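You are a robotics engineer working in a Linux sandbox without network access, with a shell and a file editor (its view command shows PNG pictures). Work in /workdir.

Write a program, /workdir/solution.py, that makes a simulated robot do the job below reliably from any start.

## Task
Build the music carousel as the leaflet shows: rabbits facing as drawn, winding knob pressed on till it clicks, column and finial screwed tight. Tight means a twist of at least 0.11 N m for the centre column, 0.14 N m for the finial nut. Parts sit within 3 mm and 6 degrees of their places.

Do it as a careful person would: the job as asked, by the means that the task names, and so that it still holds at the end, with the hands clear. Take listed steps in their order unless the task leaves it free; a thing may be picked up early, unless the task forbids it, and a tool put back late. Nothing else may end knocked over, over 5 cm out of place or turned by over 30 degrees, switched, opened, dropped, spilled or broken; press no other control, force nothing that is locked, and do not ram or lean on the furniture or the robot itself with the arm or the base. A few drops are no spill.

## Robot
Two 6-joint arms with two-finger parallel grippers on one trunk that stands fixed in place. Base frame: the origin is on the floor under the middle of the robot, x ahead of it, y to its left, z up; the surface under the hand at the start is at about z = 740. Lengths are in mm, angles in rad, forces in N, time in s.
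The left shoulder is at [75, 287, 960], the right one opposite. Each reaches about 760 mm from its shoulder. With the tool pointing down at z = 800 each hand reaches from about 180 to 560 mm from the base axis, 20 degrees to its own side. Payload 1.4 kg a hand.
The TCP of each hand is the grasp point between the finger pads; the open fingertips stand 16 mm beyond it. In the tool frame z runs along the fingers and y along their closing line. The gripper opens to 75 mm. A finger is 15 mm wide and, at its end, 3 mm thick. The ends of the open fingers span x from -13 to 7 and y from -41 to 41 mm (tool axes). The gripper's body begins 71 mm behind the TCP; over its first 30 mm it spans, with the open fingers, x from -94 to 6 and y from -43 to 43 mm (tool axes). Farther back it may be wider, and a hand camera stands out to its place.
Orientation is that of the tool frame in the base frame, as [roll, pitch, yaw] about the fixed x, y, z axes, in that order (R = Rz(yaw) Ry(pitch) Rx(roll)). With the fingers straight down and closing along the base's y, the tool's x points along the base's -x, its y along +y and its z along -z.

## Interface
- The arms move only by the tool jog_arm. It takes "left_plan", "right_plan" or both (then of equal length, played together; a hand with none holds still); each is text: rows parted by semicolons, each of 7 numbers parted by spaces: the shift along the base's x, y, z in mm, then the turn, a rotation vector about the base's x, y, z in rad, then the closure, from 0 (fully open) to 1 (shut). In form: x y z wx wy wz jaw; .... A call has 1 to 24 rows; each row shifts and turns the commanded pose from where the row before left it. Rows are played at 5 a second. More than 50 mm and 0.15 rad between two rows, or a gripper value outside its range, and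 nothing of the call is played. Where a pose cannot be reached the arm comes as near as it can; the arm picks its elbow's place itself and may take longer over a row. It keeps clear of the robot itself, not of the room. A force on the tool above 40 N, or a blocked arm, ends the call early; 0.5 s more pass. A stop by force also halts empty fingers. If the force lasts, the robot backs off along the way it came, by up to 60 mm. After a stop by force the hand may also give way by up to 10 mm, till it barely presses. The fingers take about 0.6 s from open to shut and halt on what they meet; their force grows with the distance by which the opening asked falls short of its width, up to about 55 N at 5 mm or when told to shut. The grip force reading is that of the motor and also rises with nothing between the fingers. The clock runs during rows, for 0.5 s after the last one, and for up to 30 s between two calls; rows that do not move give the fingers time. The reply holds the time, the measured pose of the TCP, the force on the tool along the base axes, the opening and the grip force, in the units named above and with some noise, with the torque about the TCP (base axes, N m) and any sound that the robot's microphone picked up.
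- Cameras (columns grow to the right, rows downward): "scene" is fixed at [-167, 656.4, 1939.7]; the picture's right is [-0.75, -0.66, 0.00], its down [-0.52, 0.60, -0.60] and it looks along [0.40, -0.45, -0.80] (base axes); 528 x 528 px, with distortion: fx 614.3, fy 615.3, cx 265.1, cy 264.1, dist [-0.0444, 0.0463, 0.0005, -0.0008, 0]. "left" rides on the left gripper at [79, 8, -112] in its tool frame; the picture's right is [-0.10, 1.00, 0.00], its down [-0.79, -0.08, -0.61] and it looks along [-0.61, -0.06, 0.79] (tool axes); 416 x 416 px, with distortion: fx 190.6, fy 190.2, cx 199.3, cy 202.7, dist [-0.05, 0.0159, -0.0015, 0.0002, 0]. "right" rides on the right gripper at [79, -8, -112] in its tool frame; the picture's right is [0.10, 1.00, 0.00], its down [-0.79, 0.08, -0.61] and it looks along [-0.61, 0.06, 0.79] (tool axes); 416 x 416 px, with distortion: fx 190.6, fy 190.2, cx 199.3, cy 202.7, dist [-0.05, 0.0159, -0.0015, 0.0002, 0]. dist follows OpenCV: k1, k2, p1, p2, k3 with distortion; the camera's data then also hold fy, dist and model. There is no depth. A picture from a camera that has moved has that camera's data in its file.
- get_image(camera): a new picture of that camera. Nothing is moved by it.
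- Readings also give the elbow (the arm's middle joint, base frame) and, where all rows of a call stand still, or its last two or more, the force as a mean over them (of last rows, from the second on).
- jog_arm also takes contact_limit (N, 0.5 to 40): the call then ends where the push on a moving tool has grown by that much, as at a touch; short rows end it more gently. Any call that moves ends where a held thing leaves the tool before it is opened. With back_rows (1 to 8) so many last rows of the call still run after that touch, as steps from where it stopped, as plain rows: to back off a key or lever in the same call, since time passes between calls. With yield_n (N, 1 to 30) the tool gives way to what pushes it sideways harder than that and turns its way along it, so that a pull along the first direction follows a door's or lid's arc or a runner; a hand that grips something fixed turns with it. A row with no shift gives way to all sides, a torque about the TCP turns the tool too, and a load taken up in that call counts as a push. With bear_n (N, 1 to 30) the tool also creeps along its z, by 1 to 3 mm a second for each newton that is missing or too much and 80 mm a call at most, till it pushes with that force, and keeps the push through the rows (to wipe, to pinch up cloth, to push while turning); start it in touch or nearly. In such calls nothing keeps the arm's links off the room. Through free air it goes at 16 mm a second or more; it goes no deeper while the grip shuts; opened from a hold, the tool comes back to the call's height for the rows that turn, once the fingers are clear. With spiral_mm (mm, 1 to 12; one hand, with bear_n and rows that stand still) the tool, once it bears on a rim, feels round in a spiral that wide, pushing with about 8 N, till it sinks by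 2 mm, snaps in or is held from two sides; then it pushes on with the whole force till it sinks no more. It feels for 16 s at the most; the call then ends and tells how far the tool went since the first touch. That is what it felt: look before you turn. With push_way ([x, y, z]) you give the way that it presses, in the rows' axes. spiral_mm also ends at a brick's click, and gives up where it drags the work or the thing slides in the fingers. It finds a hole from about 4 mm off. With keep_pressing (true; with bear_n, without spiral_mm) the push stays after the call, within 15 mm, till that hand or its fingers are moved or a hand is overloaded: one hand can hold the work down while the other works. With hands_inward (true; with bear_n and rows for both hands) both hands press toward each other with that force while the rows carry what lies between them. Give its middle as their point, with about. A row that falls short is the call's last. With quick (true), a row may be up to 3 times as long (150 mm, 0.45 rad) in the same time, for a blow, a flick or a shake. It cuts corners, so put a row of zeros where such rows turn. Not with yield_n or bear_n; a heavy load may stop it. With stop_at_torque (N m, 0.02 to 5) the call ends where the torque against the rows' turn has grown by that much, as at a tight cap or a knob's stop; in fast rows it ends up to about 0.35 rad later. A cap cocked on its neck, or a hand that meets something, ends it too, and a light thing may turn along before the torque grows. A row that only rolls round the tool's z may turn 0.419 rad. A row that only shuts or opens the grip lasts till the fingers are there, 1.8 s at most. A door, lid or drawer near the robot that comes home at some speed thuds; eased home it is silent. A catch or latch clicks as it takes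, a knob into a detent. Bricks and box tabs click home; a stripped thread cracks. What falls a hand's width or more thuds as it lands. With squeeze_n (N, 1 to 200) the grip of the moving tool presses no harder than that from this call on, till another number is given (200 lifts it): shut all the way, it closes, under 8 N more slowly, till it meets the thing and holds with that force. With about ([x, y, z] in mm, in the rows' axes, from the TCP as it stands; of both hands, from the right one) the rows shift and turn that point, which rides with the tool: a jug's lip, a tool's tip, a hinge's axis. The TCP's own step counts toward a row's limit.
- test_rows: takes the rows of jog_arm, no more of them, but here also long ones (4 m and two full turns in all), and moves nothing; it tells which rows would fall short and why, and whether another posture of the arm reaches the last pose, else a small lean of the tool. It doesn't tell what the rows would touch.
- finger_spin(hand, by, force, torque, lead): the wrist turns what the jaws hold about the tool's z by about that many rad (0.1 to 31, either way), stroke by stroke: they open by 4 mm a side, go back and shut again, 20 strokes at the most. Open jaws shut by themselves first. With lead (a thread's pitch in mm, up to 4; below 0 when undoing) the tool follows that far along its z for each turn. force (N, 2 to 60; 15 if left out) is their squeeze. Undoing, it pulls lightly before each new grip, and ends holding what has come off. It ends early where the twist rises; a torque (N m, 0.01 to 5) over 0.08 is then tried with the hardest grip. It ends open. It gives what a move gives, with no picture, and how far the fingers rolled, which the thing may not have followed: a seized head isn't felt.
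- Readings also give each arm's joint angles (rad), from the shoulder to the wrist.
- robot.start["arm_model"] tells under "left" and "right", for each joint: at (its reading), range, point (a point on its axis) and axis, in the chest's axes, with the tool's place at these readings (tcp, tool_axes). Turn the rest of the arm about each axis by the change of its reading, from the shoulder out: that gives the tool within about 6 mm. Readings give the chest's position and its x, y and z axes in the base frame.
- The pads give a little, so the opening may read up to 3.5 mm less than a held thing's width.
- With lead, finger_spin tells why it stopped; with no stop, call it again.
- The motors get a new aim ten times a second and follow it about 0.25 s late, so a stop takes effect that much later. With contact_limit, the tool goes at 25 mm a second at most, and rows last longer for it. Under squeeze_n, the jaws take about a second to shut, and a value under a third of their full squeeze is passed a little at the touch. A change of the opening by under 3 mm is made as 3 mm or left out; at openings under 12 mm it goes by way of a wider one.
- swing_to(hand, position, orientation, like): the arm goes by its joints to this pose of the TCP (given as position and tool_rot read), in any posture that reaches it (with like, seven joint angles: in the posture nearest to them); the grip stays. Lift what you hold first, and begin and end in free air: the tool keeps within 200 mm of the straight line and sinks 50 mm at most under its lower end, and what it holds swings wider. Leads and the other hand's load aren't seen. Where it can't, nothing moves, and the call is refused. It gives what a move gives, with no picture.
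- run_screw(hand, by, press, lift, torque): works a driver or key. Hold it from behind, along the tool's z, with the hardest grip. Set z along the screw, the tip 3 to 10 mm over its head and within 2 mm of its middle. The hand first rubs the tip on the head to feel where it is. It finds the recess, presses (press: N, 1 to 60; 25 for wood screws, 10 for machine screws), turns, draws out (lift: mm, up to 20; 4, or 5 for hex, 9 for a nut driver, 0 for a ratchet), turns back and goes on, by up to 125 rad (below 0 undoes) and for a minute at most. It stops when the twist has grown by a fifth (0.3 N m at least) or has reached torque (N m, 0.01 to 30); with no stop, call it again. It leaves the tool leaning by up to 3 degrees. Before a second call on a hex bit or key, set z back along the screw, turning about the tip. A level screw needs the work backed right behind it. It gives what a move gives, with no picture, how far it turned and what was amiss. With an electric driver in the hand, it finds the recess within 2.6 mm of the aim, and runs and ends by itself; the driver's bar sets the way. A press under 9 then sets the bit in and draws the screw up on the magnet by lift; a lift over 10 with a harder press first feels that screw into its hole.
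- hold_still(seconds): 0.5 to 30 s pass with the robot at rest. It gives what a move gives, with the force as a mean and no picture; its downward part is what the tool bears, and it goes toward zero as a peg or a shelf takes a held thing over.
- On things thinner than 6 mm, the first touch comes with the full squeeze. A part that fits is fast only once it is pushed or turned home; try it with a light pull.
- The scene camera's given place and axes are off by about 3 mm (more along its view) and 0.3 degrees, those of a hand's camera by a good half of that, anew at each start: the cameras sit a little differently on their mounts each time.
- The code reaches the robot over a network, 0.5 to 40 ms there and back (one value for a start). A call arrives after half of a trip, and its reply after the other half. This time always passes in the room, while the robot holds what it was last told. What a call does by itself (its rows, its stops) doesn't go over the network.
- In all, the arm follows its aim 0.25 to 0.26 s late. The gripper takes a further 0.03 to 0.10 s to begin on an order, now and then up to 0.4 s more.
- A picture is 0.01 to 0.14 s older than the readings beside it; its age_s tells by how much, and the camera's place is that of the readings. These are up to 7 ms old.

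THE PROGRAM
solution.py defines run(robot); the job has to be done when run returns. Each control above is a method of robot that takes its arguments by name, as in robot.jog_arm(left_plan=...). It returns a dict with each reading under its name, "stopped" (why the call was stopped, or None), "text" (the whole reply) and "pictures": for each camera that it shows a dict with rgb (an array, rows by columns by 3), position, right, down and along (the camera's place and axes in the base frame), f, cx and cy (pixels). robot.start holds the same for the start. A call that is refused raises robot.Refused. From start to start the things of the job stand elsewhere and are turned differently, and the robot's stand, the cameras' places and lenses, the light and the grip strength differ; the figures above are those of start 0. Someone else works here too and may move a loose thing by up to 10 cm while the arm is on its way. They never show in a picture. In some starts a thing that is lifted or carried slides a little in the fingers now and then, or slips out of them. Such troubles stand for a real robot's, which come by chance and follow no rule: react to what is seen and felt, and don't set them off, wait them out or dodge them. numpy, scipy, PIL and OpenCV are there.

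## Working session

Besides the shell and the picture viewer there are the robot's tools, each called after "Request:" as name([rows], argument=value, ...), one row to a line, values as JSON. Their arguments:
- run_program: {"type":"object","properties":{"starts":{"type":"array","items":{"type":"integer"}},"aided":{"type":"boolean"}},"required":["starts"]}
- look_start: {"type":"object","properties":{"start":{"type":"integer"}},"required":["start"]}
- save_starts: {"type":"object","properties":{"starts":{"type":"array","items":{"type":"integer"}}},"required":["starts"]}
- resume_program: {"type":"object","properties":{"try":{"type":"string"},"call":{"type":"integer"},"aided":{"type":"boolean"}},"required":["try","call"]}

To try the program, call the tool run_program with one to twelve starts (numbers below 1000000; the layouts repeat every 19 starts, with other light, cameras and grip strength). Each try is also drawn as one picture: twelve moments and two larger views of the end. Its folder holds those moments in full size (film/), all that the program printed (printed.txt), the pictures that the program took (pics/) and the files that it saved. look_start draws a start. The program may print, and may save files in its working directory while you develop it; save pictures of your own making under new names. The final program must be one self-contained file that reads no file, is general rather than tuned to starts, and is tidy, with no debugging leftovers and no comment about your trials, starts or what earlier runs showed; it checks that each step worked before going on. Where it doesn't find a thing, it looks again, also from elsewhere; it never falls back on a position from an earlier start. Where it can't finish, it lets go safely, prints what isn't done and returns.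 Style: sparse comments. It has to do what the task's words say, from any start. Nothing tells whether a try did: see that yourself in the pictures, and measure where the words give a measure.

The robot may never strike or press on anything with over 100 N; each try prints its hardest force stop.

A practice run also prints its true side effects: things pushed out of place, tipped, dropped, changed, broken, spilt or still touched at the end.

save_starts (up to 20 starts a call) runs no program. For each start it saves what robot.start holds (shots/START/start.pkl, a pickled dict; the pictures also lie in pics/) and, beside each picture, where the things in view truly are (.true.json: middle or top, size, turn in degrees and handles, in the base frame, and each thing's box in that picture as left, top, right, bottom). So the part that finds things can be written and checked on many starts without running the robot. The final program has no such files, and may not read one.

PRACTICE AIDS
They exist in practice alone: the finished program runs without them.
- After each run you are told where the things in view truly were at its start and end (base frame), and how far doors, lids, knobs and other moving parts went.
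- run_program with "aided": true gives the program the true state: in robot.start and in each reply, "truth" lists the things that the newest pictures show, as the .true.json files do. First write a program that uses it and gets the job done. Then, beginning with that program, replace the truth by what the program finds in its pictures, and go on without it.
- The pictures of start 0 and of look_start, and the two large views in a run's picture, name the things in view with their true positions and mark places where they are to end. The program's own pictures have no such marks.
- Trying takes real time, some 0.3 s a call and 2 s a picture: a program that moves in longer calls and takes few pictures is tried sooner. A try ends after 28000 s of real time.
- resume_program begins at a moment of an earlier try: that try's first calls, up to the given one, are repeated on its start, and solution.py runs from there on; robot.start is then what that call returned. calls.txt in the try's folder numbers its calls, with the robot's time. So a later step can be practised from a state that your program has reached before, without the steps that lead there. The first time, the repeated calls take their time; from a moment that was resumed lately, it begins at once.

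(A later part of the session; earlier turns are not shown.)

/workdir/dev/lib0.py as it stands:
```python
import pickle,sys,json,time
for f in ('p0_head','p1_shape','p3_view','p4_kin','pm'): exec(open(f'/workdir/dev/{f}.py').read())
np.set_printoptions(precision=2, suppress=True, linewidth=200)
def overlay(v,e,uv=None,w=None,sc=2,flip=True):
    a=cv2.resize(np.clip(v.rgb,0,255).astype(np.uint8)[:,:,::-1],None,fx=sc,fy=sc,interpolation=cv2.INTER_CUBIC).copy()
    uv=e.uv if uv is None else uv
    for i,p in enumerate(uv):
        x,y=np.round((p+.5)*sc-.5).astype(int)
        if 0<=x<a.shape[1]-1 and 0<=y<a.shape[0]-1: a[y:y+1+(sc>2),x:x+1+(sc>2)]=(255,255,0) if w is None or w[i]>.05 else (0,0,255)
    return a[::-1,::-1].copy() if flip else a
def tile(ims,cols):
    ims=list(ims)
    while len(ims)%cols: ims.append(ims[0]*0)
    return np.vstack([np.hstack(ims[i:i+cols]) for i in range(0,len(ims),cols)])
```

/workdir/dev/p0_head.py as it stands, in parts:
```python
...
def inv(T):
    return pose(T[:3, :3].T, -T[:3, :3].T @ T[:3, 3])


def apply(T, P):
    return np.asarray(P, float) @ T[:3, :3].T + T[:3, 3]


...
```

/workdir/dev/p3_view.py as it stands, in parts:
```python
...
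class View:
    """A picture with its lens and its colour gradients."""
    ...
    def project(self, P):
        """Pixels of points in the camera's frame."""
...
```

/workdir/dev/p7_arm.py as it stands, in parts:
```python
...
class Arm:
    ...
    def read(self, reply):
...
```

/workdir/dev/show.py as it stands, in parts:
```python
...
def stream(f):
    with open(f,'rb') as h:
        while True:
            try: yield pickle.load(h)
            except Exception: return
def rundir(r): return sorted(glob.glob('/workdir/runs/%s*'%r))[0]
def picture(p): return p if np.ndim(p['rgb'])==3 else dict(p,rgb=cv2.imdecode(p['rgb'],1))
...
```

View /workdir/start0/pics/000_scene.png

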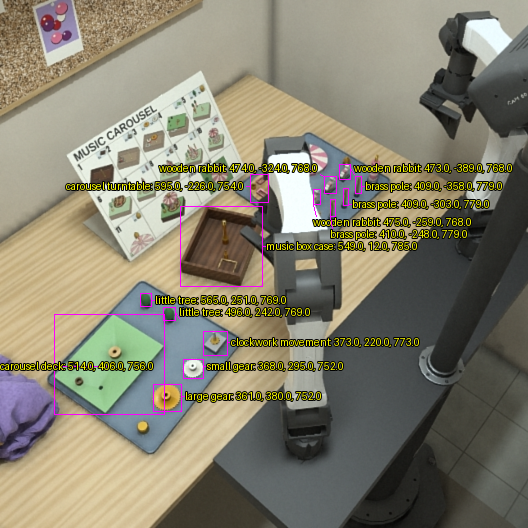

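View /workdir/runs/020_start0/film.png

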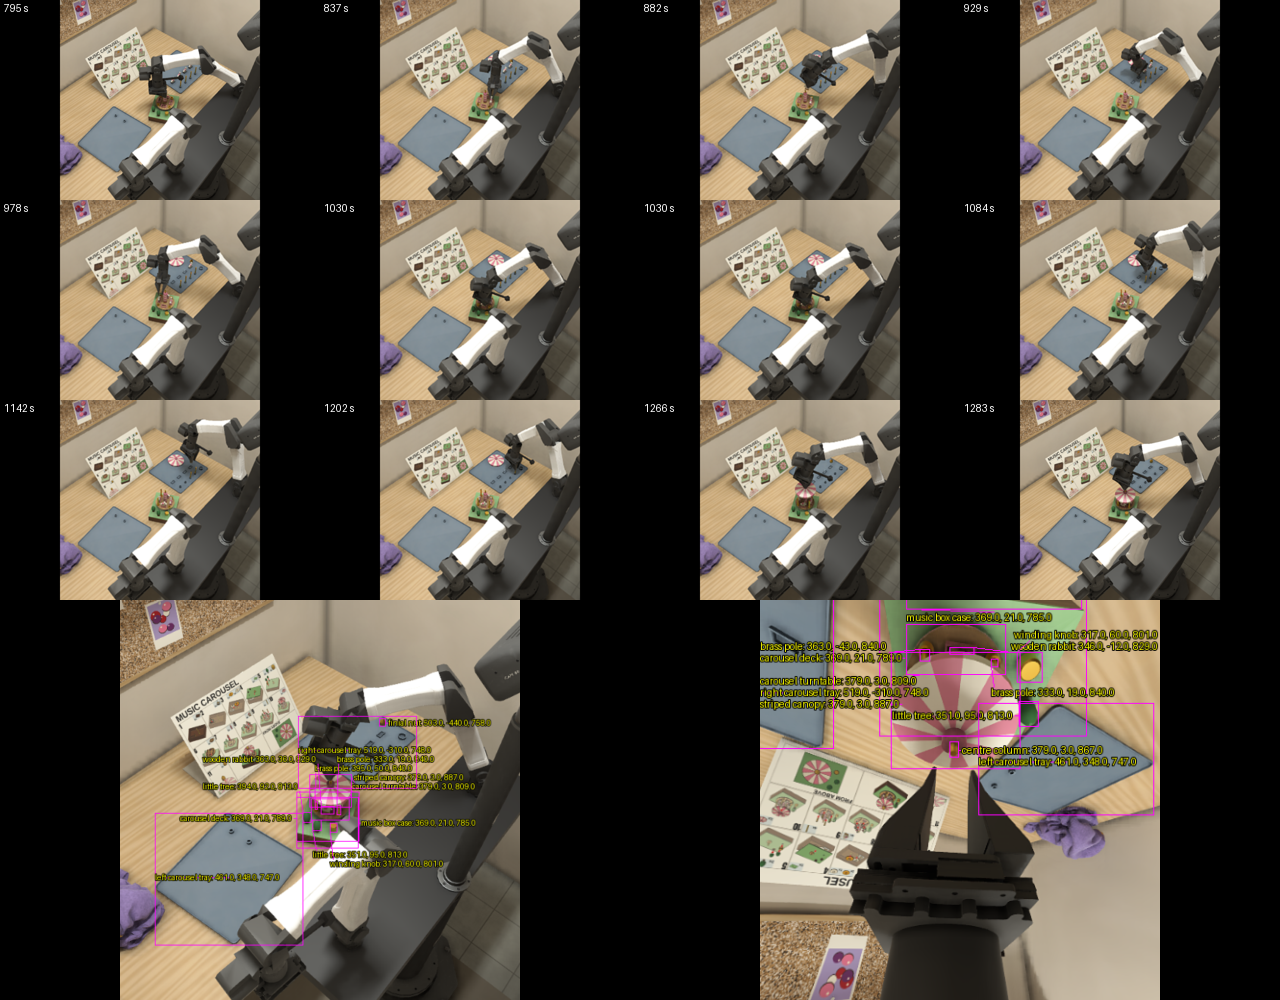

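```bash
cd /workdir && for r in 013 014 015 017 018 019; do echo == $r; dev/L $r | head -120; done | cut -c1-160 | head -230
```

```text
== 013
== 014
[186 0s] ==== step 4 fit deck real 0
[186 0s] choose deck 0.6 left tilt 7.0 room 11.74 [array([0.16, 0.94, 1.27, 0.85, 0.09, 0.81]), array([-0.74,  0.78,  1.43,  0.82, -0.05, -0.43])]
[190 251s] seen deck 0.88 368.72
[192 254s] align [0.29 0.88 0.94]
[197 259s] align [ 0.53  0.35 -0.12]
[198 261s] grip 23.7 25.7 [-0.14  0.73 -0.01 -0.01  0.    0.  ]
[200 263s] held 0.89 457.39 [-1.22 -0.15 -0.9   0.   -0.04  0.12]
[203 268s] held 0.93 429.7 [-1.33 -0.18 -1.08  0.05  0.02  0.08]
[208 274s] align [ 1.26  1.21 -1.6 ]
[213 279s] align [ 0.22 -0.41  0.5 ]
[215 280s] align [-0.24 -0.04 -0.76]
[216 284s] entered [-1.23  0.14 42.66] entry 50
[218 288s] down [-0.43  0.12 -0.24]
[219 288s] seen down [-0.34 -0.03  0.48] 0.84
[223 293s] placed deck [-0.23 -0.44  0.62 -0.46  0.23 -0.2 ] 0.86
[223 293s] ==== step 5 fit tree real 75
[223 293s] choose tree 0.07 left tilt 0.0 room 11.86 [array([-0.16,  0.97,  1.21,  0.96,  0.  ,  0.24]), array([-0.62,  0.6 ,  1.69,  0.86,  0.01, -0.04])]
[227 299s] seen tree 0.98 9.64
[232 304s] align [1.18 0.25 1.59]
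[236 309s] align [ 1.56 -0.7  -1.42]
[240 312s] align [ 1.1  -0.14  1.39]
[245 316s] align [ 0.65 -0.09 -0.1 ]
[246 318s] grip 21.8 22.6 [-0.68  0.07  0.09  0.   -0.    0.  ]
[248 320s] held 0.9 18.83 [-0.19 -0.06  0.45 -0.18 -0.18  0.13]
[250 323s] held 0.84 18.58 [ 0.06 -0.11  0.48 -0.17  0.18  0.18]
[254 327s] align [ 0.06 -1.13  0.87]
[259 332s] align [ 0.71 -0.12  0.39]
[261 334s] align [ 0.58 -0.4   0.65]
[263 336s] align [ 0.33 -0.15  0.01]
[264 339s] entered [-0.12  0.06  0.69] entry 8.4
[266 341s] down [-0.08  0.16  0.13]
[267 341s] seen down [-0.5   0.51  0.46] 0.77
[271 346s] placed tree [ 0.07 -0.   -1.09  0.41  0.37 -0.  ] 0.68
[271 346s] ==== step 6 fit tree real 149
[271 346s] choose tree 0.77 left tilt 7.0 room 11.84 [array([-0.09,  1.17,  0.8 ,  1.05, -0.03, -0.21]), array([-0.56,  0.61,  1.66,  0.76,  0.01,  0.01])]
[275 354s] seen tree 0.88 18.93
[277 357s] align [-3.87  0.5  -4.32]
[279 358s] align [ 0.22 -0.33 -0.97]
[281 360s] align [ 0.3  -0.59 -0.31]
[282 362s] grip 22.0 22.6 [-0.19 -0.58  0.33 -0.    0.   -0.  ]
[284 364s] held 0.24 32.37 [-0.92  0.03 -0.35  0.13  0.44 -0.15]
[286 368s] held 0.82 33.11 [-1.79 -0.02 -0.85 -0.09  0.35  0.09]
[289 371s] align [0.35 0.51 0.11]
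[294 376s] align [-1.57  0.84 -1.61]
[296 378s] align [ 0.15 -0.41 -0.16]
[297 381s] entered [ 0.85 -0.21  2.7 ] entry 8.4
[299 383s] down [ 0.19  0.22 -0.39]
[300 383s] seen down [-0.19  0.43  0.05] 0.67
[304 388s] placed tree [ 0.02 -0.02  0.15  0.09  0.34 -0.  ] 0.88
[304 388s] end real 206
== 015
[304 0s] ==== step 7 press_on knob real 0
[304 0s] choose knob 0.04 left tilt 0.0 room 3.99 [array([0.51, 0.63, 1.9 , 0.61, 0.  , 0.12]), array([-0.77,  0.6 ,  1.74,  0.8 ,  0.  ,  0.07])]
[308 394s] seen knob 0.91 49.43
[313 400s] align [-0.34 -0.36 -0.08]
[318 404s] align [ 0.01 -0.37  0.13]
[319 406s] grip 22.1 22.2 [ 0.12 -0.4  -0.13  0.   -0.   -0.  ]
[321 408s] held 0.89 41.92 [ 0.2  -0.12 -0.24  0.04 -0.12  0.06]
[325 416s] held 0.77 41.01 [ 0.12 -0.14 -0.37  0.05 -0.19  0.08]
[328 419s] align [ 1.02 -0.13  0.78]
[332 423s] align [-0.12 -0.16  0.64]
[333 426s] entered [1.25 0.13 9.08] entry 13.5
[335 429s] down [0.28 0.18 1.81]
[336 429s] seen down [-0.26  0.35  2.52] 0.75
[339 432s] press 8 [-0.04  0.07 -0.13 -0.   -0.   -0.  ] [-0.36  0.43  2.42] [0.0, 0.3, 9.4]
[340 434s] >> jog_arm None ['heard: snap']
[341 434s] press 14 [ 0.66 -0.21 -1.37  0.01  0.   -0.  ] [0.19 0.3  1.21] [-1.9, 0.7, 14.9]
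[343 437s] press 20 [ 0.52 -0.17 -1.47  0.    0.   -0.  ] [0.05 0.34 1.15] [1.2, -0.5, 20.4]
[345 439s] press 26 [ 0.32 -0.   -1.89  0.   -0.   -0.  ] [-0.09  0.48  0.78] [0.2, -1.0, 25.3]
[347 442s] press 32 [ 0.21 -0.05 -2.5   0.   -0.   -0.  ] [-0.22  0.47  0.21] [0.0, 0.5, 30.2]
[352 448s] placed knob [ 0.12 -0.3   0.7   0.09  0.1  -0.  ] 0.7
[352 448s] ==== step 8 fit turntable real 114
[352 448s] choose turntable 1.26 right tilt 14.0 room 6.9 [array([ 0.14,  1.17,  0.84,  0.89, -0.03, -0.1 ]), array([0.78, 0.67, 1.55, 0.69, 0.01, 0.04])]
[363 474s] seen turntable 0.62 595.77
[366 477s] align [-0.4   0.52  1.85]
[370 481s] align [ 0.13 -0.16  0.94]
[371 484s] grip 21.1 22 [-0.28 -0.18 -0.9   0.    0.    0.  ]
[373 486s] held 0.5 688.88 [-1.24  0.13 -1.48 -0.08  0.2   0.01]
[376 490s] held 0.44 688.48 [-1.31  0.16 -1.57 -0.18  0.03 -0.11]
[380 495s] align [ 0.27 -0.8   0.23]
[385 500s] align [0.28 0.29 1.29]
[386 503s] entered [ 0.34 -0.09 28.24] entry 30
[387 503s] blocked [ 0.56  0.11 28.41]
[389 507s] down [-1.36 -0.89 -0.08]
[390 507s] seen down [ 0.06 -0.98  0.38] 0.43
[394 512s] placed turntable [ 0.42 -0.23  0.54  0.51  0.51 -0.08] 0.5
[394 512s] ==== step 9 screw_on column real 203
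[394 512s] choose column 0.78 right tilt 7.0 room 38.61 [array([-0.33,  0.59,  1.74,  0.69, -0.01, -0.07]), array([ 0.77,  0.76,  1.15,  1.11, -0.  ,  0.01])]
[397 518s] seen column 0.82 77.29
[399 521s] align [ 0.82  0.56 -1.33]
[402 525s] align [-0.09 -0.24  0.08]
[403 527s] grip 21.1 21.8 [ 0.11 -0.76 -0.1   0.01  0.    0.  ]
[405 529s] held 0.56 108.49 [-0.18 -0.54 -0.45  0.65  0.26 -0.37]
[408 535s] held 0.44 105.16 [-0.38 -0.54 -0.58  0.68  0.24 -0.4 ]
[412 539s] align [-0.64 -0.1   1.49]
[417 544s] align [0.13 0.03 0.73]
[418 547s] entered [-0.21  0.04  3.9 ] entry 12
[420 549s] down [1.3  0.65 1.53]
[421 549s] seen down [1.42 1.83 2.  ] 0.3
[421 549s] end real 259
== 017
[424 551s] col [-0.09 -0.36 21.84] 0.4
[427 555s] align [-1.36  0.23  2.1 ]
[432 562s] align [ 0.77 -0.86  0.51]
[433 562s] col [-0.22 -0.32 22.01] 0.32 [('x case', [369.0, 21.0, 785.0], -62.0), ('ntable', [379.0, 3.0, 809.0], -63.0), ('column', [379.0, 3.0, 871.0], -34.0)
[435 567s] 0 -1.27 [-0.65  1.45 -1.68 -0.04  0.27  0.49] [0.0, 0.03, 0.01] [-1.3, -1.6, 1.1] 21.1 12.0
[436 568s] 0 -0.85 [-0.12  1.78 -2.09  0.04 -0.06  0.82] [0.05, 0.0, 0.05] [-2.8, -3.9, 0.2] 21.1 12.6
[437 570s] 0 -0.42 [ 0.68  1.93 -2.23  0.14 -0.42  0.71] [0.04, 0.11, 0.0] [-1.1, -0.8, 0.2] 21.1 12.9
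[438 572s] 0 0.0 [ 1.49  1.66 -2.53 -0.07 -0.4   0.88] [-0.01, 0.07, -0.01] [0.7, 0.0, 1.4] 21.1 12.7
[439 574s] 0 0.43 [ 1.15  1.67 -2.69 -0.26 -0.37  1.  ] [0.1, 0.04, 0.02] [2.2, 1.0, 1.6] 21.1 13.3
[440 576s] 0 0.85 [ 1.84 -0.25 -2.78 -0.5  -0.28  0.53] [-0.03, 0.07, 0.04] [2.6, 1.0, 1.0] 21.1 13.3
[441 577s] 0 1.28 [ 1.27 -0.65 -3.1  -0.85 -0.1   0.81] [0.19, -0.04, 0.05] [1.9, 0.3, 2.0] 21.1 13.1
[442 579s] 0 1.7 [ 1.05 -2.31 -2.85 -0.89 -0.09  0.58] [-0.08, 0.01, 0.05] [4.6, 3.3, 1.7] 21.1 12.7
[446 581s] col [-0.3  -0.25 21.9 ] 0.47 [('x case', [369.0, 21.0, 785.0], -62.0), ('ntable', [379.0, 3.0, 809.0], -63.0), ('column', [379.0, 3.0, 870.0], 134.0)
[450 590s] align [ 2.07 -1.48  1.74]
[451 590s] col [-0.39 -0.12 21.25] 0.32 [('x case', [369.0, 21.0, 785.0], -62.0), ('ntable', [379.0, 3.0, 809.0], -63.0), ('column', [379.0, 3.0, 870.0], 134.0)
[453 594s] 1 -1.27 [-1.41  1.6  -2.35 -0.02  0.57  0.37] [0.08, -0.12, 0.03] [-1.6, -2.2, 0.0] 21.1 13.8
[454 596s] 1 -0.85 [-0.84  2.01 -2.46 -0.03  0.36  0.81] [0.08, 0.02, 0.08] [-1.2, -1.5, 0.0] 21.1 13.8
[455 598s] 1 -0.42 [ 0.08  2.1  -2.62 -0.16  0.22  0.81] [0.04, 0.0, 0.04] [-1.5, -2.2, -0.7] 21.1 14.0
[456 600s] 1 0.0 [ 0.49  2.04 -2.8  -0.25  0.17  0.99] [0.11, 0.06, 0.07] [-1.8, -1.5, -0.3] 21.1 13.3
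[457 601s] 1 0.43 [ 1.83  0.77 -3.3  -0.22  0.21  0.53] [0.15, -0.01, 0.04] [0.9, 0.0, 1.6] 21.1 14.0
[458 603s] 1 0.85 [ 1.4  -0.14 -3.11 -0.21 -0.33  0.69] [0.08, -0.04, 0.04] [2.0, 1.6, 1.0] 21.1 13.9
[459 605s] 1 1.28 [ 1.1  -0.95 -2.94 -0.39 -0.08  0.86] [0.1, -0.06, 0.02] [1.0, 1.4, 1.2] 21.1 13.7
[460 607s] 1 1.7 [ 0.08 -1.3  -3.12 -0.61  0.14  0.57] [-0.01, 0.04, 0.0] [1.1, 1.8, 1.4] 21.1 13.8
[464 609s] col [-0.45 -0.04 21.23] 0.51 [('x case', [369.0, 21.0, 785.0], -62.0), ('ntable', [379.0, 3.0, 809.0], -63.0), ('column', [379.0, 3.0, 869.0], -61.0)
[468 618s] align [ 1.03 -0.89  1.07]
[469 618s] col [-0.4  -0.03 20.19] 0.34 [('x case', [369.0, 21.0, 785.0], -62.0), ('ntable', [379.0, 3.0, 809.0], -63.0), ('column', [379.0, 3.0, 869.0], -61.0)
[471 622s] 2 -1.27 [-0.5   0.43 -1.45 -0.01  0.16  1.04] [-0.04, 0.04, 0.05] [-1.6, -0.7, 0.4] 21.1 13.6
[472 624s] 2 -0.85 [-0.23  1.04 -1.42 -0.28  0.13  0.97] [0.05, 0.05, 0.03] [-1.2, -1.7, -0.3] 21.1 13.9
[473 626s] 2 -0.42 [ 0.24  0.94 -1.7  -0.2   0.2   1.03] [-0.02, -0.09, 0.02] [-2.0, -2.1, 0.2] 21.1 13.7
[474 628s] 2 0.0 [ 0.52  0.77 -2.19 -0.13  0.11  0.86] [0.05, 0.0, 0.04] [-2.4, -1.9, 0.3] 21.1 13.8
[475 629s] 2 0.43 [ 0.48  0.64 -2.38 -0.22 -0.06  0.64] [-0.06, 0.07, 0.03] [1.6, 1.9, 1.4] 21.1 13.4
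[476 631s] 2 0.85 [ 1.23  0.01 -2.3  -0.28  0.13  0.98] [-0.05, -0.01, 0.04] [1.7, 1.6, 1.2] 21.1 13.2
[477 633s] 2 1.28 [ 1.13 -0.8  -2.41 -0.39  0.3   0.92] [0.04, -0.04, 0.02] [2.0, 0.8, 1.0] 21.2 14.2
[478 634s] 2 1.7 [ 0.49 -0.93 -2.24 -0.36  0.17  0.92] [-0.01, -0.1, 0.0] [0.4, 0.1, 1.3] 21.1 13.9
[482 637s] col [-0.39  0.04 20.52] 0.49 [('x case', [369.0, 21.0, 785.0], -62.0), ('ntable', [379.0, 3.0, 809.0], -63.0), ('column', [379.0, 3.0, 869.0], 105.0)
[486 646s] align [ 0.92 -1.07  0.8 ]
[487 646s] col [-0.32  0.17 19.52] 0.36 [('x case', [369.0, 21.0, 785.0], -62.0), ('ntable', [379.0, 3.0, 809.0], -63.0), ('column', [379.0, 3.0, 869.0], 105.0)
[489 650s] 3 -1.27 [-0.69  0.53 -1.28  0.19  0.29  0.93] [-0.04, -0.01, 0.02] [-1.8, -0.9, 0.2] 21.1 14.2
[490 652s] 3 -0.85 [-0.33  0.85 -1.53 -0.26  0.19  0.86] [0.03, 0.01, 0.06] [-0.7, -1.2, -0.4] 21.1 14.3
[491 654s] 3 -0.42 [ 0.07  0.59 -1.66 -0.03 -0.1   0.74] [-0.01, 0.14, 0.01] [-0.5, -0.9, 0.4] 21.1 14.3
[492 655s] 3 0.0 [ 0.5   0.51 -1.79 -0.16  0.11  1.09] [0.09, 0.04, 0.02] [-2.7, -2.5, 0.2] 21.1 14.5
[493 657s] 3 0.43 [ 0.65  0.35 -1.87 -0.2   0.08  1.03] [0.08, 0.07, 0.08] [1.8, 0.9, 1.4] 21.1 14.0
[494 659s] 3 0.85 [ 1.05 -0.35 -1.98 -0.25  0.14  1.09] [0.05, 0.04, 0.05] [2.4, 1.6, 1.1] 21.1 14.6
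[495 660s] 3 1.28 [ 0.62 -0.74 -2.1  -0.6   0.1   0.97] [0.17, -0.04, 0.03] [1.1, -0.3, 1.8] 21.1 14.5
[496 662s] 3 1.7 [-0.16 -1.25 -2.18 -0.56  0.19  0.91] [-0.05, 0.01, 0.0] [2.2, 1.1, 1.9] 21.1 13.9
[500 664s] col [-0.34  0.18 19.71] 0.49 [('x case', [369.0, 21.0, 785.0], -62.0), ('ntable', [379.0, 3.0, 809.0], -63.0), ('column', [379.0, 3.0, 868.0], -88.0)
[504 673s] align [ 1.47 -0.86  1.11]
[505 673s] col [-0.34  0.33 19.04] 0.36 [('x case', [369.0, 21.0, 785.0], -62.0), ('ntable', [379.0, 3.0, 809.0], -63.0), ('column', [379.0, 3.0, 868.0], -88.0)
[507 678s] 4 -1.27 [-1.3   0.67 -1.09 -0.17 -0.06  1.04] [0.02, 0.09, 0.0] [0.2, -0.8, 1.1] 21.1 13.8
[508 680s] 4 -0.85 [-0.27  0.83 -1.5  -0.08  0.07  0.98] [0.03, 0.01, 0.04] [-1.2, -1.9, 0.7] 21.1 14.0
[509 682s] 4 -0.42 [ 0.17  0.76 -1.63 -0.21  0.35  1.04] [0.0, -0.05, 0.05] [-1.4, -0.5, 0.5] 21.1 14.1
[510 683s] 4 0.0 [ 0.81  0.33 -2.05 -0.27  0.2   0.58] [0.01, 0.03, 0.02] [-0.1, 0.3, 1.6] 21.1 14.0
[511 685s] 4 0.43 [ 1.38  0.07 -1.51 -0.27  0.2   0.76] [0.08, -0.03, 0.03] [4.1, 3.5, 1.2] 21.1 13.7
[512 687s] 4 0.85 [ 0.76 -0.73 -2.08 -0.29  0.03  1.09] [0.0, -0.01, 0.04] [1.3, 0.9, 0.2] 21.1 14.5
[513 688s] 4 1.28 [ 0.44 -1.21 -2.12 -0.64  0.11  1.04] [0.22, -0.05, 0.03] [0.4, -0.5, -0.1] 21.1 14.1
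[514 690s] 4 1.7 [ 0.41 -1.45 -2.05 -0.55  0.38  1.03] [0.12, -0.21, 0.05] [2.1, 1.8, 0.3] 21.1 14.7
[518 692s] col [-0.4   0.34 19.13] 0.49 [('x case', [369.0, 21.0, 785.0], -62.0), ('ntable', [379.0, 3.0, 809.0], -63.0), ('column', [379.0, 3.0, 867.0], 77.0)]
[518 692s] end real 332
== 018
[520 695s] col [-0.25  0.24 19.14] 0.5
[524 704s] align [ 2.08 -1.42  1.48]
[526 708s] 0 -1.27 0.76 [-0.05, 0.14, 0.0] [-1.0, -0.2, 0.5] 21.1 13.7
[527 710s] 0 -0.85 0.35 [0.08, -0.08, 0.03] [-1.1, -1.6, 0.2] 21.1 12.7
[528 712s] 0 -0.42 0.81 [-0.04, 0.08, 0.0] [-1.1, -2.2, 0.3] 21.1 13.0
[529 714s] 0 0.0 1.1 [0.02, -0.04, 0.11] [-3.1, -1.7, 0.3] 21.1 13.4
[530 715s] 0 0.43 1.67 [-0.01, 0.05, 0.22] [-1.9, -1.9, 1.1] 21.1 13.6
[531 717s] 0 0.85 1.62 [0.07, 0.02, 0.13] [0.6, 0.1, 0.7] 21.1 14.1
[532 719s] 0 1.28 1.44 [0.07, -0.04, 0.18] [1.9, 2.2, 1.0] 21.1 13.4
[533 721s] 0 1.7 1.61 [0.05, -0.02, 0.17] [0.2, 1.3, 0.0] 21.1 14.0
[536 723s] [('x case', [369.0, 21.0, 785.0], -62.0), ('ntable', [379.0, 3.0, 809.0], -63.0), ('column', [379.0, 3.0, 867.0], -34.0)]
[540 730s] align [ 0.67 -0.34 -0.92]
[542 735s] 1 -1.27 1.21 [0.04, 0.01, 0.12] [-1.3, -0.9, 1.4] 21.1 14.0
[543 737s] 1 -0.85 1.55 [0.0, -0.02, 0.12] [-0.9, -0.4, 0.9] 21.1 13.7
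[544 738s] 1 -0.42 1.55 [0.01, 0.08, 0.15] [-0.2, -1.1, 1.4] 21.1 14.1
[545 740s] 1 0.0 1.61 [0.0, 0.03, 0.11] [-1.4, -1.4, 0.6] 21.1 13.6
[546 742s] 1 0.43 1.56 [0.02, -0.02, 0.13] [-0.9, -1.8, 0.1] 21.1 13.5
[547 744s] 1 0.85 1.72 [0.12, 0.03, 0.17] [1.5, 0.0, 1.7] 21.1 14.0
[548 746s] 1 1.28 1.66 [0.06, -0.01, 0.16] [1.2, 1.5, 1.9] 21.1 13.8
[549 747s] 1 1.7 1.6 [0.0, -0.04, 0.15] [0.5, 1.5, 2.1] 21.1 13.3
[552 749s] [('x case', [369.0, 21.0, 785.0], -62.0), ('ntable', [379.0, 3.0, 809.0], -63.0), ('column', [379.0, 3.0, 867.0], -34.0)]
[556 757s] align [ 0.46 -1.28  0.66]
[558 761s] 2 -1.27 1.14 [0.02, 0.0, 0.07] [-0.8, -2.0, 0.3] 21.1 13.3
[559 763s] 2 -0.85 1.24 [0.0, 0.02, 0.13] [-0.6, -1.4, 0.3] 21.1 13.2
[560 765s] 2 -0.42 1.13 [-0.02, -0.03, 0.12] [-1.6, -2.0, 0.4] 21.1 13.4
[561 767s] 2 0.0 1.48 [0.04, 0.06, 0.14] [-0.8, -0.9, 0.3] 21.1 13.2
[562 768s] 2 0.43 1.42 [0.06, 0.01, 0.14] [1.5, 2.3, 1.9] 21.1 13.3
[563 770s] 2 0.85 1.59 [-0.04, 0.0, 0.16] [-0.2, 0.1, 0.2] 21.1 13.3
[564 772s] 2 1.28 1.64 [0.05, -0.05, 0.12] [0.7, 0.7, 0.8] 21.1 13.2
[565 774s] 2 1.7 1.64 [0.07, -0.07, 0.14] [1.8, 1.2, 1.7] 21.1 13.8
[568 776s] [('x case', [369.0, 21.0, 785.0], -63.0), ('ntable', [379.0, 3.0, 809.0], -63.0), ('column', [379.0, 3.0, 867.0], -34.0)]
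[572 784s] align [ 0.16 -0.8   0.31]
[574 787s] 3 -1.27 2.31 [0.14, -0.15, 0.23] [-1.0, -0.5, 1.8] 21.1 27.4
[575 789s] 3 -0.85 1.73 [0.05, 0.06, 0.19] [-1.0, -0.9, -0.7] 20.8 26.9
[576 791s] 3 -0.42 1.79 [-0.01, -0.04, 0.13] [-1.0, -1.3, -0.3] 20.7 26.1
[577 793s] 3 0.0 2.25 [0.0, 0.03, 0.22] [-1.3, -0.6, 0.3] 20.7 26.1
[580 795s] [('x case', [369.0, 21.0, 785.0], -63.0), ('ntable', [379.0, 3.0, 809.0], -63.0), ('column', [379.0, 3.0, 867.0], -34.0)]
[583 799s] align [ 0.24 -0.26  1.03]
[585 803s] 4 -1.27 3.17 [0.17, -0.01, 0.38] [-0.8, -0.6, 0.2] 20.5 55.3
[586 805s] 4 -0.85 3.84 [0.09, -0.1, 0.45] [-2.6, -1.7, 0.5] 20.5 55.2
[587 806s] 4 -0.42 3.6 [0.1, -0.11, 0.4] [-1.2, -0.8, 0.6] 20.5 54.5
[588 808s] 4 0.0 4.0 [-0.08, -0.07, 0.46] [1.8, 3.1, 3.2] 20.5 55.3
[591 810s] [('x case', [383.0, 31.0, 785.0], -100.0), ('ntable', [379.0, 11.0, 809.0], -100.0), ('column', [379.0, 11.0, 867.0], -72.0)]
[591 810s] end real 196
== 019
[582 798s] ==== step 10 fit rabbit real 2
[582 798s] choose rabbit 5.22 right tilt -21.0 room 5.41 [array([ 0.02,  0.82,  1.61,  0.71, -0.37,  1.59]), array([ 0.53,  0.59,  1.73,  0.8 , -0.37,  1.61])]
[585 805s] seen rabbit 0.97 79.69
[587 808s] align [-0.13  0.75 -0.57]
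[592 814s] align [1.19 0.92 0.55]
[595 816s] align [1.21 0.33 1.37]
[598 819s] align [ 1.01 -0.26 -0.42]
[599 822s] grip 9.4 10 [-0.34  0.99  0.31  0.    0.    0.  ]
[601 823s] held 0.89 71.28 [0.   0.06 0.34 0.   0.46 0.41]
[605 830s] held 0.86 61.46 [-0.07  0.1   0.24 -0.02  0.41  0.54]
[608 834s] align [0.41 0.78 1.79]
[613 839s] align [0.4  0.22 0.48]
[614 842s] entered [-0.13  0.19  0.47] entry 7
[615 843s] down [ 0.67 -0.64 -2.39]
[616 843s] seen down [ 0.35 -0.97 -2.05] 0.83
[620 848s] placed rabbit [0.54 0.53 1.52 0.12 0.58 0.11] 0.82
[620 848s] ==== step 11 fit rabbit real 60
[620 848s] choose rabbit 20.02 right tilt 35.0 room 0.56 [array([0.28, 0.88, 1.39, 1.06, 0.58, 1.91]), array([0.73, 0.36, 2.06, 0.11, 0.13, 0.2 ])]
[624 856s] seen rabbit 0.79 125.9
[628 860s] align [ 1.37 -0.85  2.17]
[630 863s] align [ 1.22  0.3  -1.07]
[635 867s] align [1.04 1.71 0.9 ]
[638 870s] align [ 0.6   0.01 -0.53]grep: /workdir/runs/013_start0/log.txt: No such file or directory
```

```bash
cd /workdir && cat dev/show.py dev/lib.py && python dev/show.py 020 3 3 130 848 852 859 865 887 905
```

```text
# show.py RUN scale cols crop(0/1) n n n-m ... : pictures with the fitted model drawn in
exec(open('/workdir/dev/lib.py').read())
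def stream(f):
    with open(f,'rb') as h:
        while True:
            try: yield pickle.load(h)
            except Exception: return
def rundir(r): return sorted(glob.glob('/workdir/runs/%s*'%r))[0]
def picture(p): return p if np.ndim(p['rgb'])==3 else dict(p,rgb=cv2.imdecode(p['rgb'],1))
def gripper(hand,a):
    s=SIDE[hand]; return [(finger_shape(k,k!=s),a['tool']@at(0,k*a['opening']/2)) for k in (-1,1)]+[(palm_shape(s),a['tool'])]
if __name__=='__main__':
    d=rundir(sys.argv[1]); sc=float(sys.argv[2]); cols=int(sys.argv[3]); crop=int(sys.argv[4]); want=set()
    for x in sys.argv[5:]: want|=set(range(int(x.split('-')[0]),int(x.split('-')[-1])+1))
    calls={c[0]:c for c in stream(d+'/calls.pkl') if c[0] in want}; obs={o[0]:o for o in stream(d+'/obs.pkl') if o[0] in want}; ims=[]
    for n in sorted(obs):
        _,hand,before,cam,st,dt=obs[n]; v=View(picture(calls[n][3]['pictures'][hand]))
        items=[(SHAPES[k],T) for k,T,_,_ in st['things']]; m=len(items)
        if hand!='scene': items+=gripper(hand,st['arms'][hand])
        e=Edges(v,cam,items,range(m),3); off,w=e.match(v,e.uv,2)
        if os.environ.get('RAW'): e=e.subset(np.arange(0)); w=off=np.zeros(0)
        a=overlay(v,e,w=w*(np.abs(off)<1.1),sc=sc,flip=hand!='scene')
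        if hand=='scene': a=cv2.resize(a,(int(416*sc),)*2)
        if crop: a=a[int(160*sc):int(360*sc),int(115*sc):int(315*sc)].copy() if hand!='left' else a[int(160*sc):int(360*sc),int(100*sc):int(300*sc)].copy()
        cv2.putText(a,str(n),(4,16),0,0.55,(0,255,255),2); ims.append(a)
    cv2.imwrite('/workdir/v/a.png',tile(ims,cols)); print(sorted(obs))
import pickle,sys,json,time,glob,os
for f in sorted(glob.glob('/workdir/dev/p[0-9]_*.py')): exec(compile(open(f).read(),f,'exec'))
np.set_printoptions(precision=2, suppress=True, linewidth=200)
exec(open('/workdir/dev/lib0.py').read().split('linewidth=200)')[1])
def truth(s):
    th={}
    for f in glob.glob(f'/workdir/shots/{s}/pics/*.true.json'):
        for t in json.load(open(f))['things']: th.setdefault(t['name'],t)
    return th
[848, 852, 859, 865, 887, 905]
```

View /workdir/v/a.png

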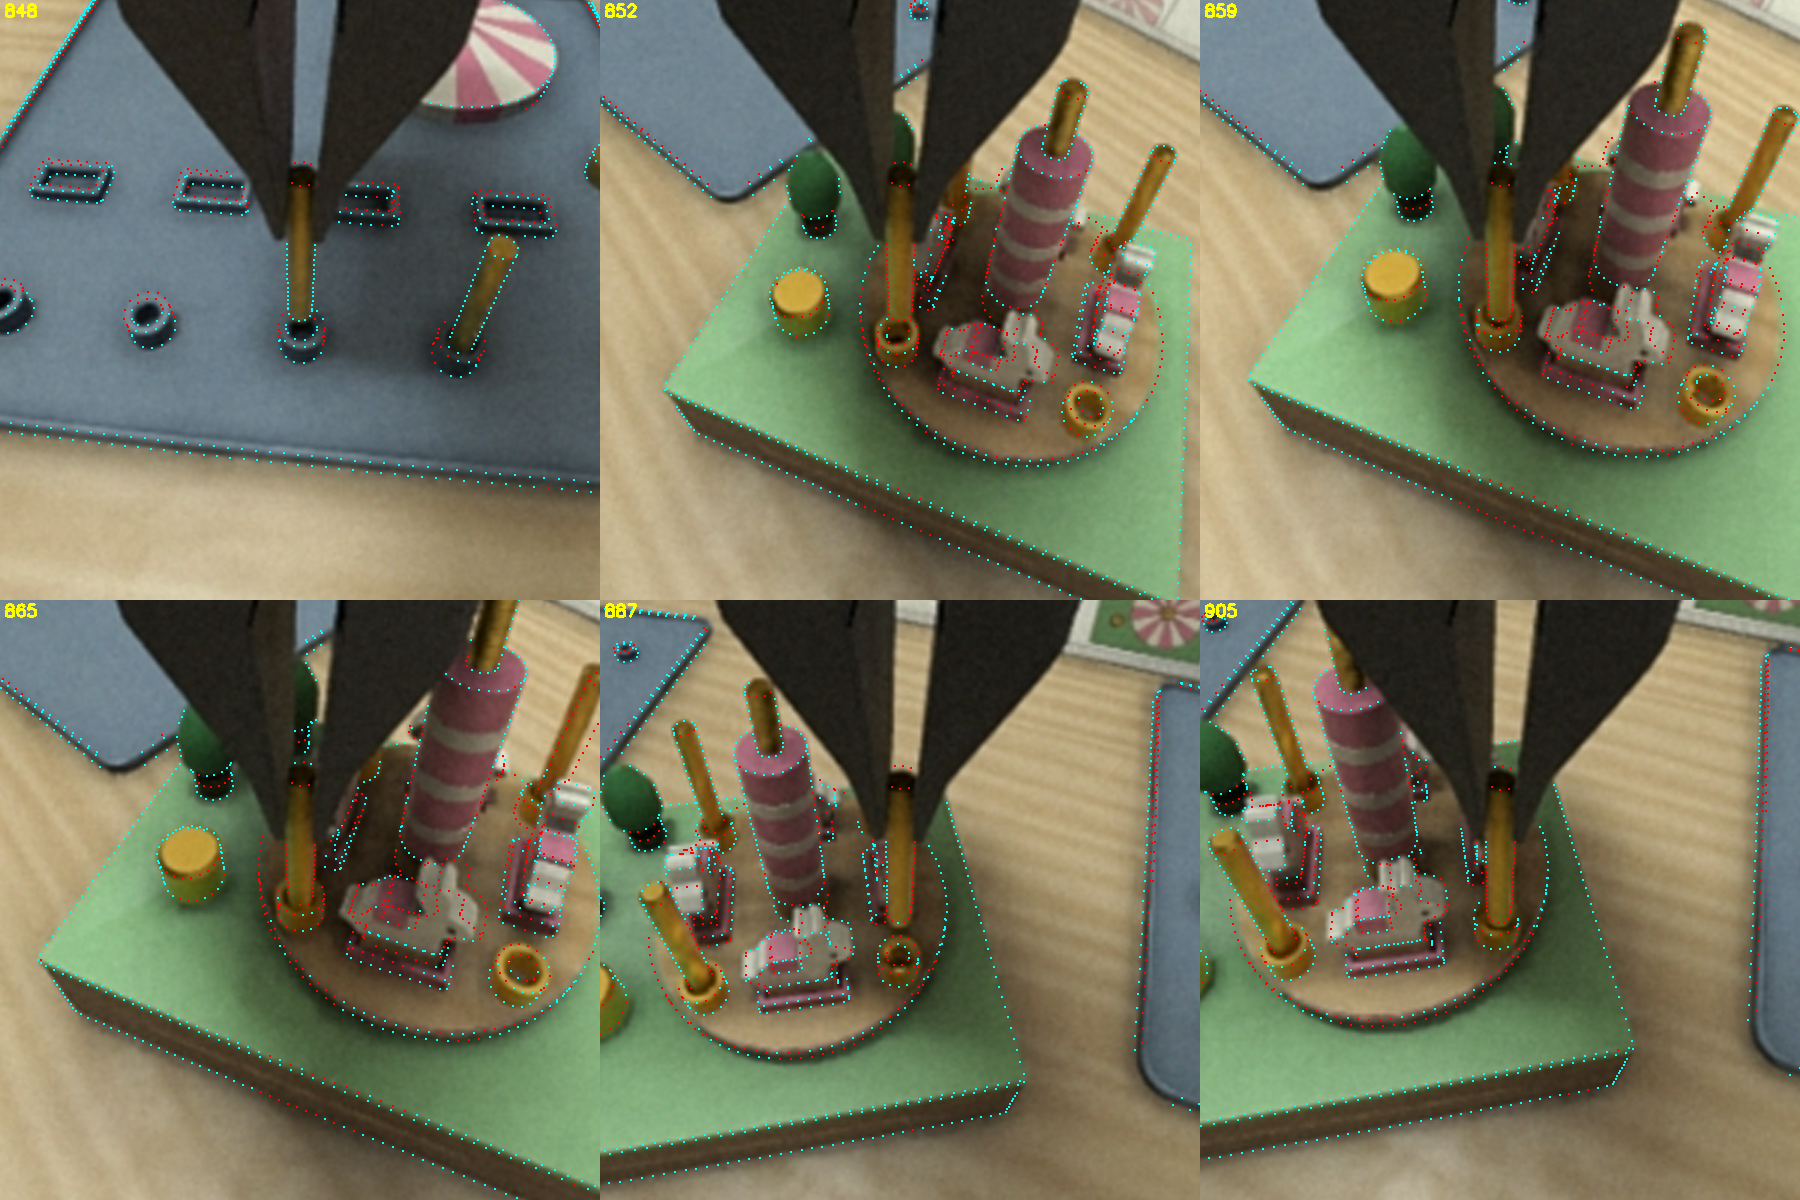

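```bash
cd /workdir && cat > /tmp/a.py <<'E'
import sys; sys.argv=['x']
exec(open('/workdir/dev/show.py').read().split("if __name__")[0])
d=rundir('020')
calls={c[0]:c for c in stream(d+'/calls.pkl')}; obs={o[0]:o for o in stream(d+'/obs.pkl')}
for n in (848,852,905):
    _,hand,before,cam,st,dt=obs[n]; v=View(picture(calls[n][3]['pictures'][hand]))
    a=st['arms'][hand]
    uv=v.project(apply(inv(cam),apply(a['tool'],[0,0,35])))
    x,y=np.round(uv).astype(int); print(n,uv,dt); print(v.rgb[y-2:y+3,x-10:x+11].mean(0).T.astype(int))
E
python /tmp/a.py; cat dev/refine.py
```

```text
848 [200.12 169.64] 0.4602346420288086
[[ 68  71  71  73  78  81  76  71  84 106 118 115 101  84  81  90  93  90  89  92  94]
 [ 78  80  81  84  86  85  73  60  67  82  90  89  80  71  79  99 106 105 106 108 110]
 [ 83  86  86  88  89  81  58  33  28  33  35  34  33  36  60  93 110 114 116 118 119]]
852 [200.12 169.64] 1.0475940704345703
[[ 73  77  83  83  85  94 109 110 109 115 122 125 119 115 112  99  88  86  77  66  65]
 [ 61  69  76  78  78  80  85  78  75  80  88  93  94  97 101  89  77  76  73  72  79]
 [ 48  55  64  65  63  60  55  35  21  20  24  27  28  33  45  47  44  48  47  48  55]]
905 [200.12 169.64] 1.142275333404541
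[[ 70  69  66  66  64  69  89  92  94 106 117 124 122 116 113  95  78  95  93  66  60]
 [ 55  54  50  50  48  53  73  75  74  80  90  94  89  85  86  75  64  84  78  46  39]
 [ 35  35  32  30  27  27  36  27  18  19  24  27  26  28  41  43  45  69  66  39  35]]
# refine.py kinds(comma) RUN RUN ... : residuals of each circle / outline / line of a shape, poses as fitted
__name__='x'
exec(open('/workdir/dev/show.py').read())
kinds=[k.replace('_',' ') for k in sys.argv[1].split(',')]; G={}
for r in sys.argv[2:]:
    d=rundir(r); obs={o[0]:o for o in stream(d+'/obs.pkl')}; calls={c[0]:c for c in stream(d+'/calls.pkl') if c[0] in obs}
    for n in sorted(obs)[::2]:
        _,hand,before,cam,st,dt=obs[n]
        if hand=='scene': continue
        items=[(SHAPES[k],T) for k,T,_,_ in st['things']]
        want=[i for i,t in enumerate(st['things']) if t[0] in kinds and norm(t[1][:3,3]-cam[:3,3])<300 and t[3]>3]
        if not want: continue
        v=View(picture(calls[n][3]['pictures'][hand])); items+=gripper(hand,st['arms'][hand])
        e=Edges(v,cam,items,want,2); off,w=e.match(v,e.uv,3)
        for i in range(len(off)):
            sh,T=items[e.item[i]]; p=e.point[i]; key=None
            for x,y,rr,z in sh.circles:
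                if abs(np.hypot(p[0]-x,p[1]-y)-rr)<1e-3 and abs(p[2]-z)<1e-3: key=('circle',rr,z)
                if key: break
            if not key:
                for x,y,r0,z0,r1,z1,*_ in sh.cones:
                    if z1!=z0 and min(z0,z1)<p[2]<max(z0,z1) and abs(np.hypot(p[0]-x,p[1]-y)-(r0+(r1-r0)*(p[2]-z0)/(z1-z0)))<1e-3: key=('side',r0,z0,r1,z1); break
            if not key: continue
            u=unit(np.array([p[0]-x,p[1]-y,0])); C=inv(cam)@T
            J=[(v.project(apply(C,p+0.01*a))-e.uv[i])@e.normal[i]/0.01 for a in (u,np.array([0,0,1.]))]
            G.setdefault((st['things'][e.item[i]][0],)+key,[]).append(J+[off[i],w[i],e.trust[i]])
for key in sorted(G):
    A=np.array(G[key]); J,o,w=A[:,:2],A[:,2],A[:,3]; x=np.zeros(2)
    for it in range(8):
        ww=w/(1+((o-J@x)/0.8)**2); x=np.linalg.solve(J.T@(J*ww[:,None])+np.diag([.5,3 if key[1]=='circle' else 1e6]),J.T@(ww*o))
    print(key,'n %d trust %.2f seen %.2f'%(len(A),A[:,4].mean(),(w*(abs(o-J@x)<1.1)).sum()/A[:,4].sum()),'dr,dz',x)
```

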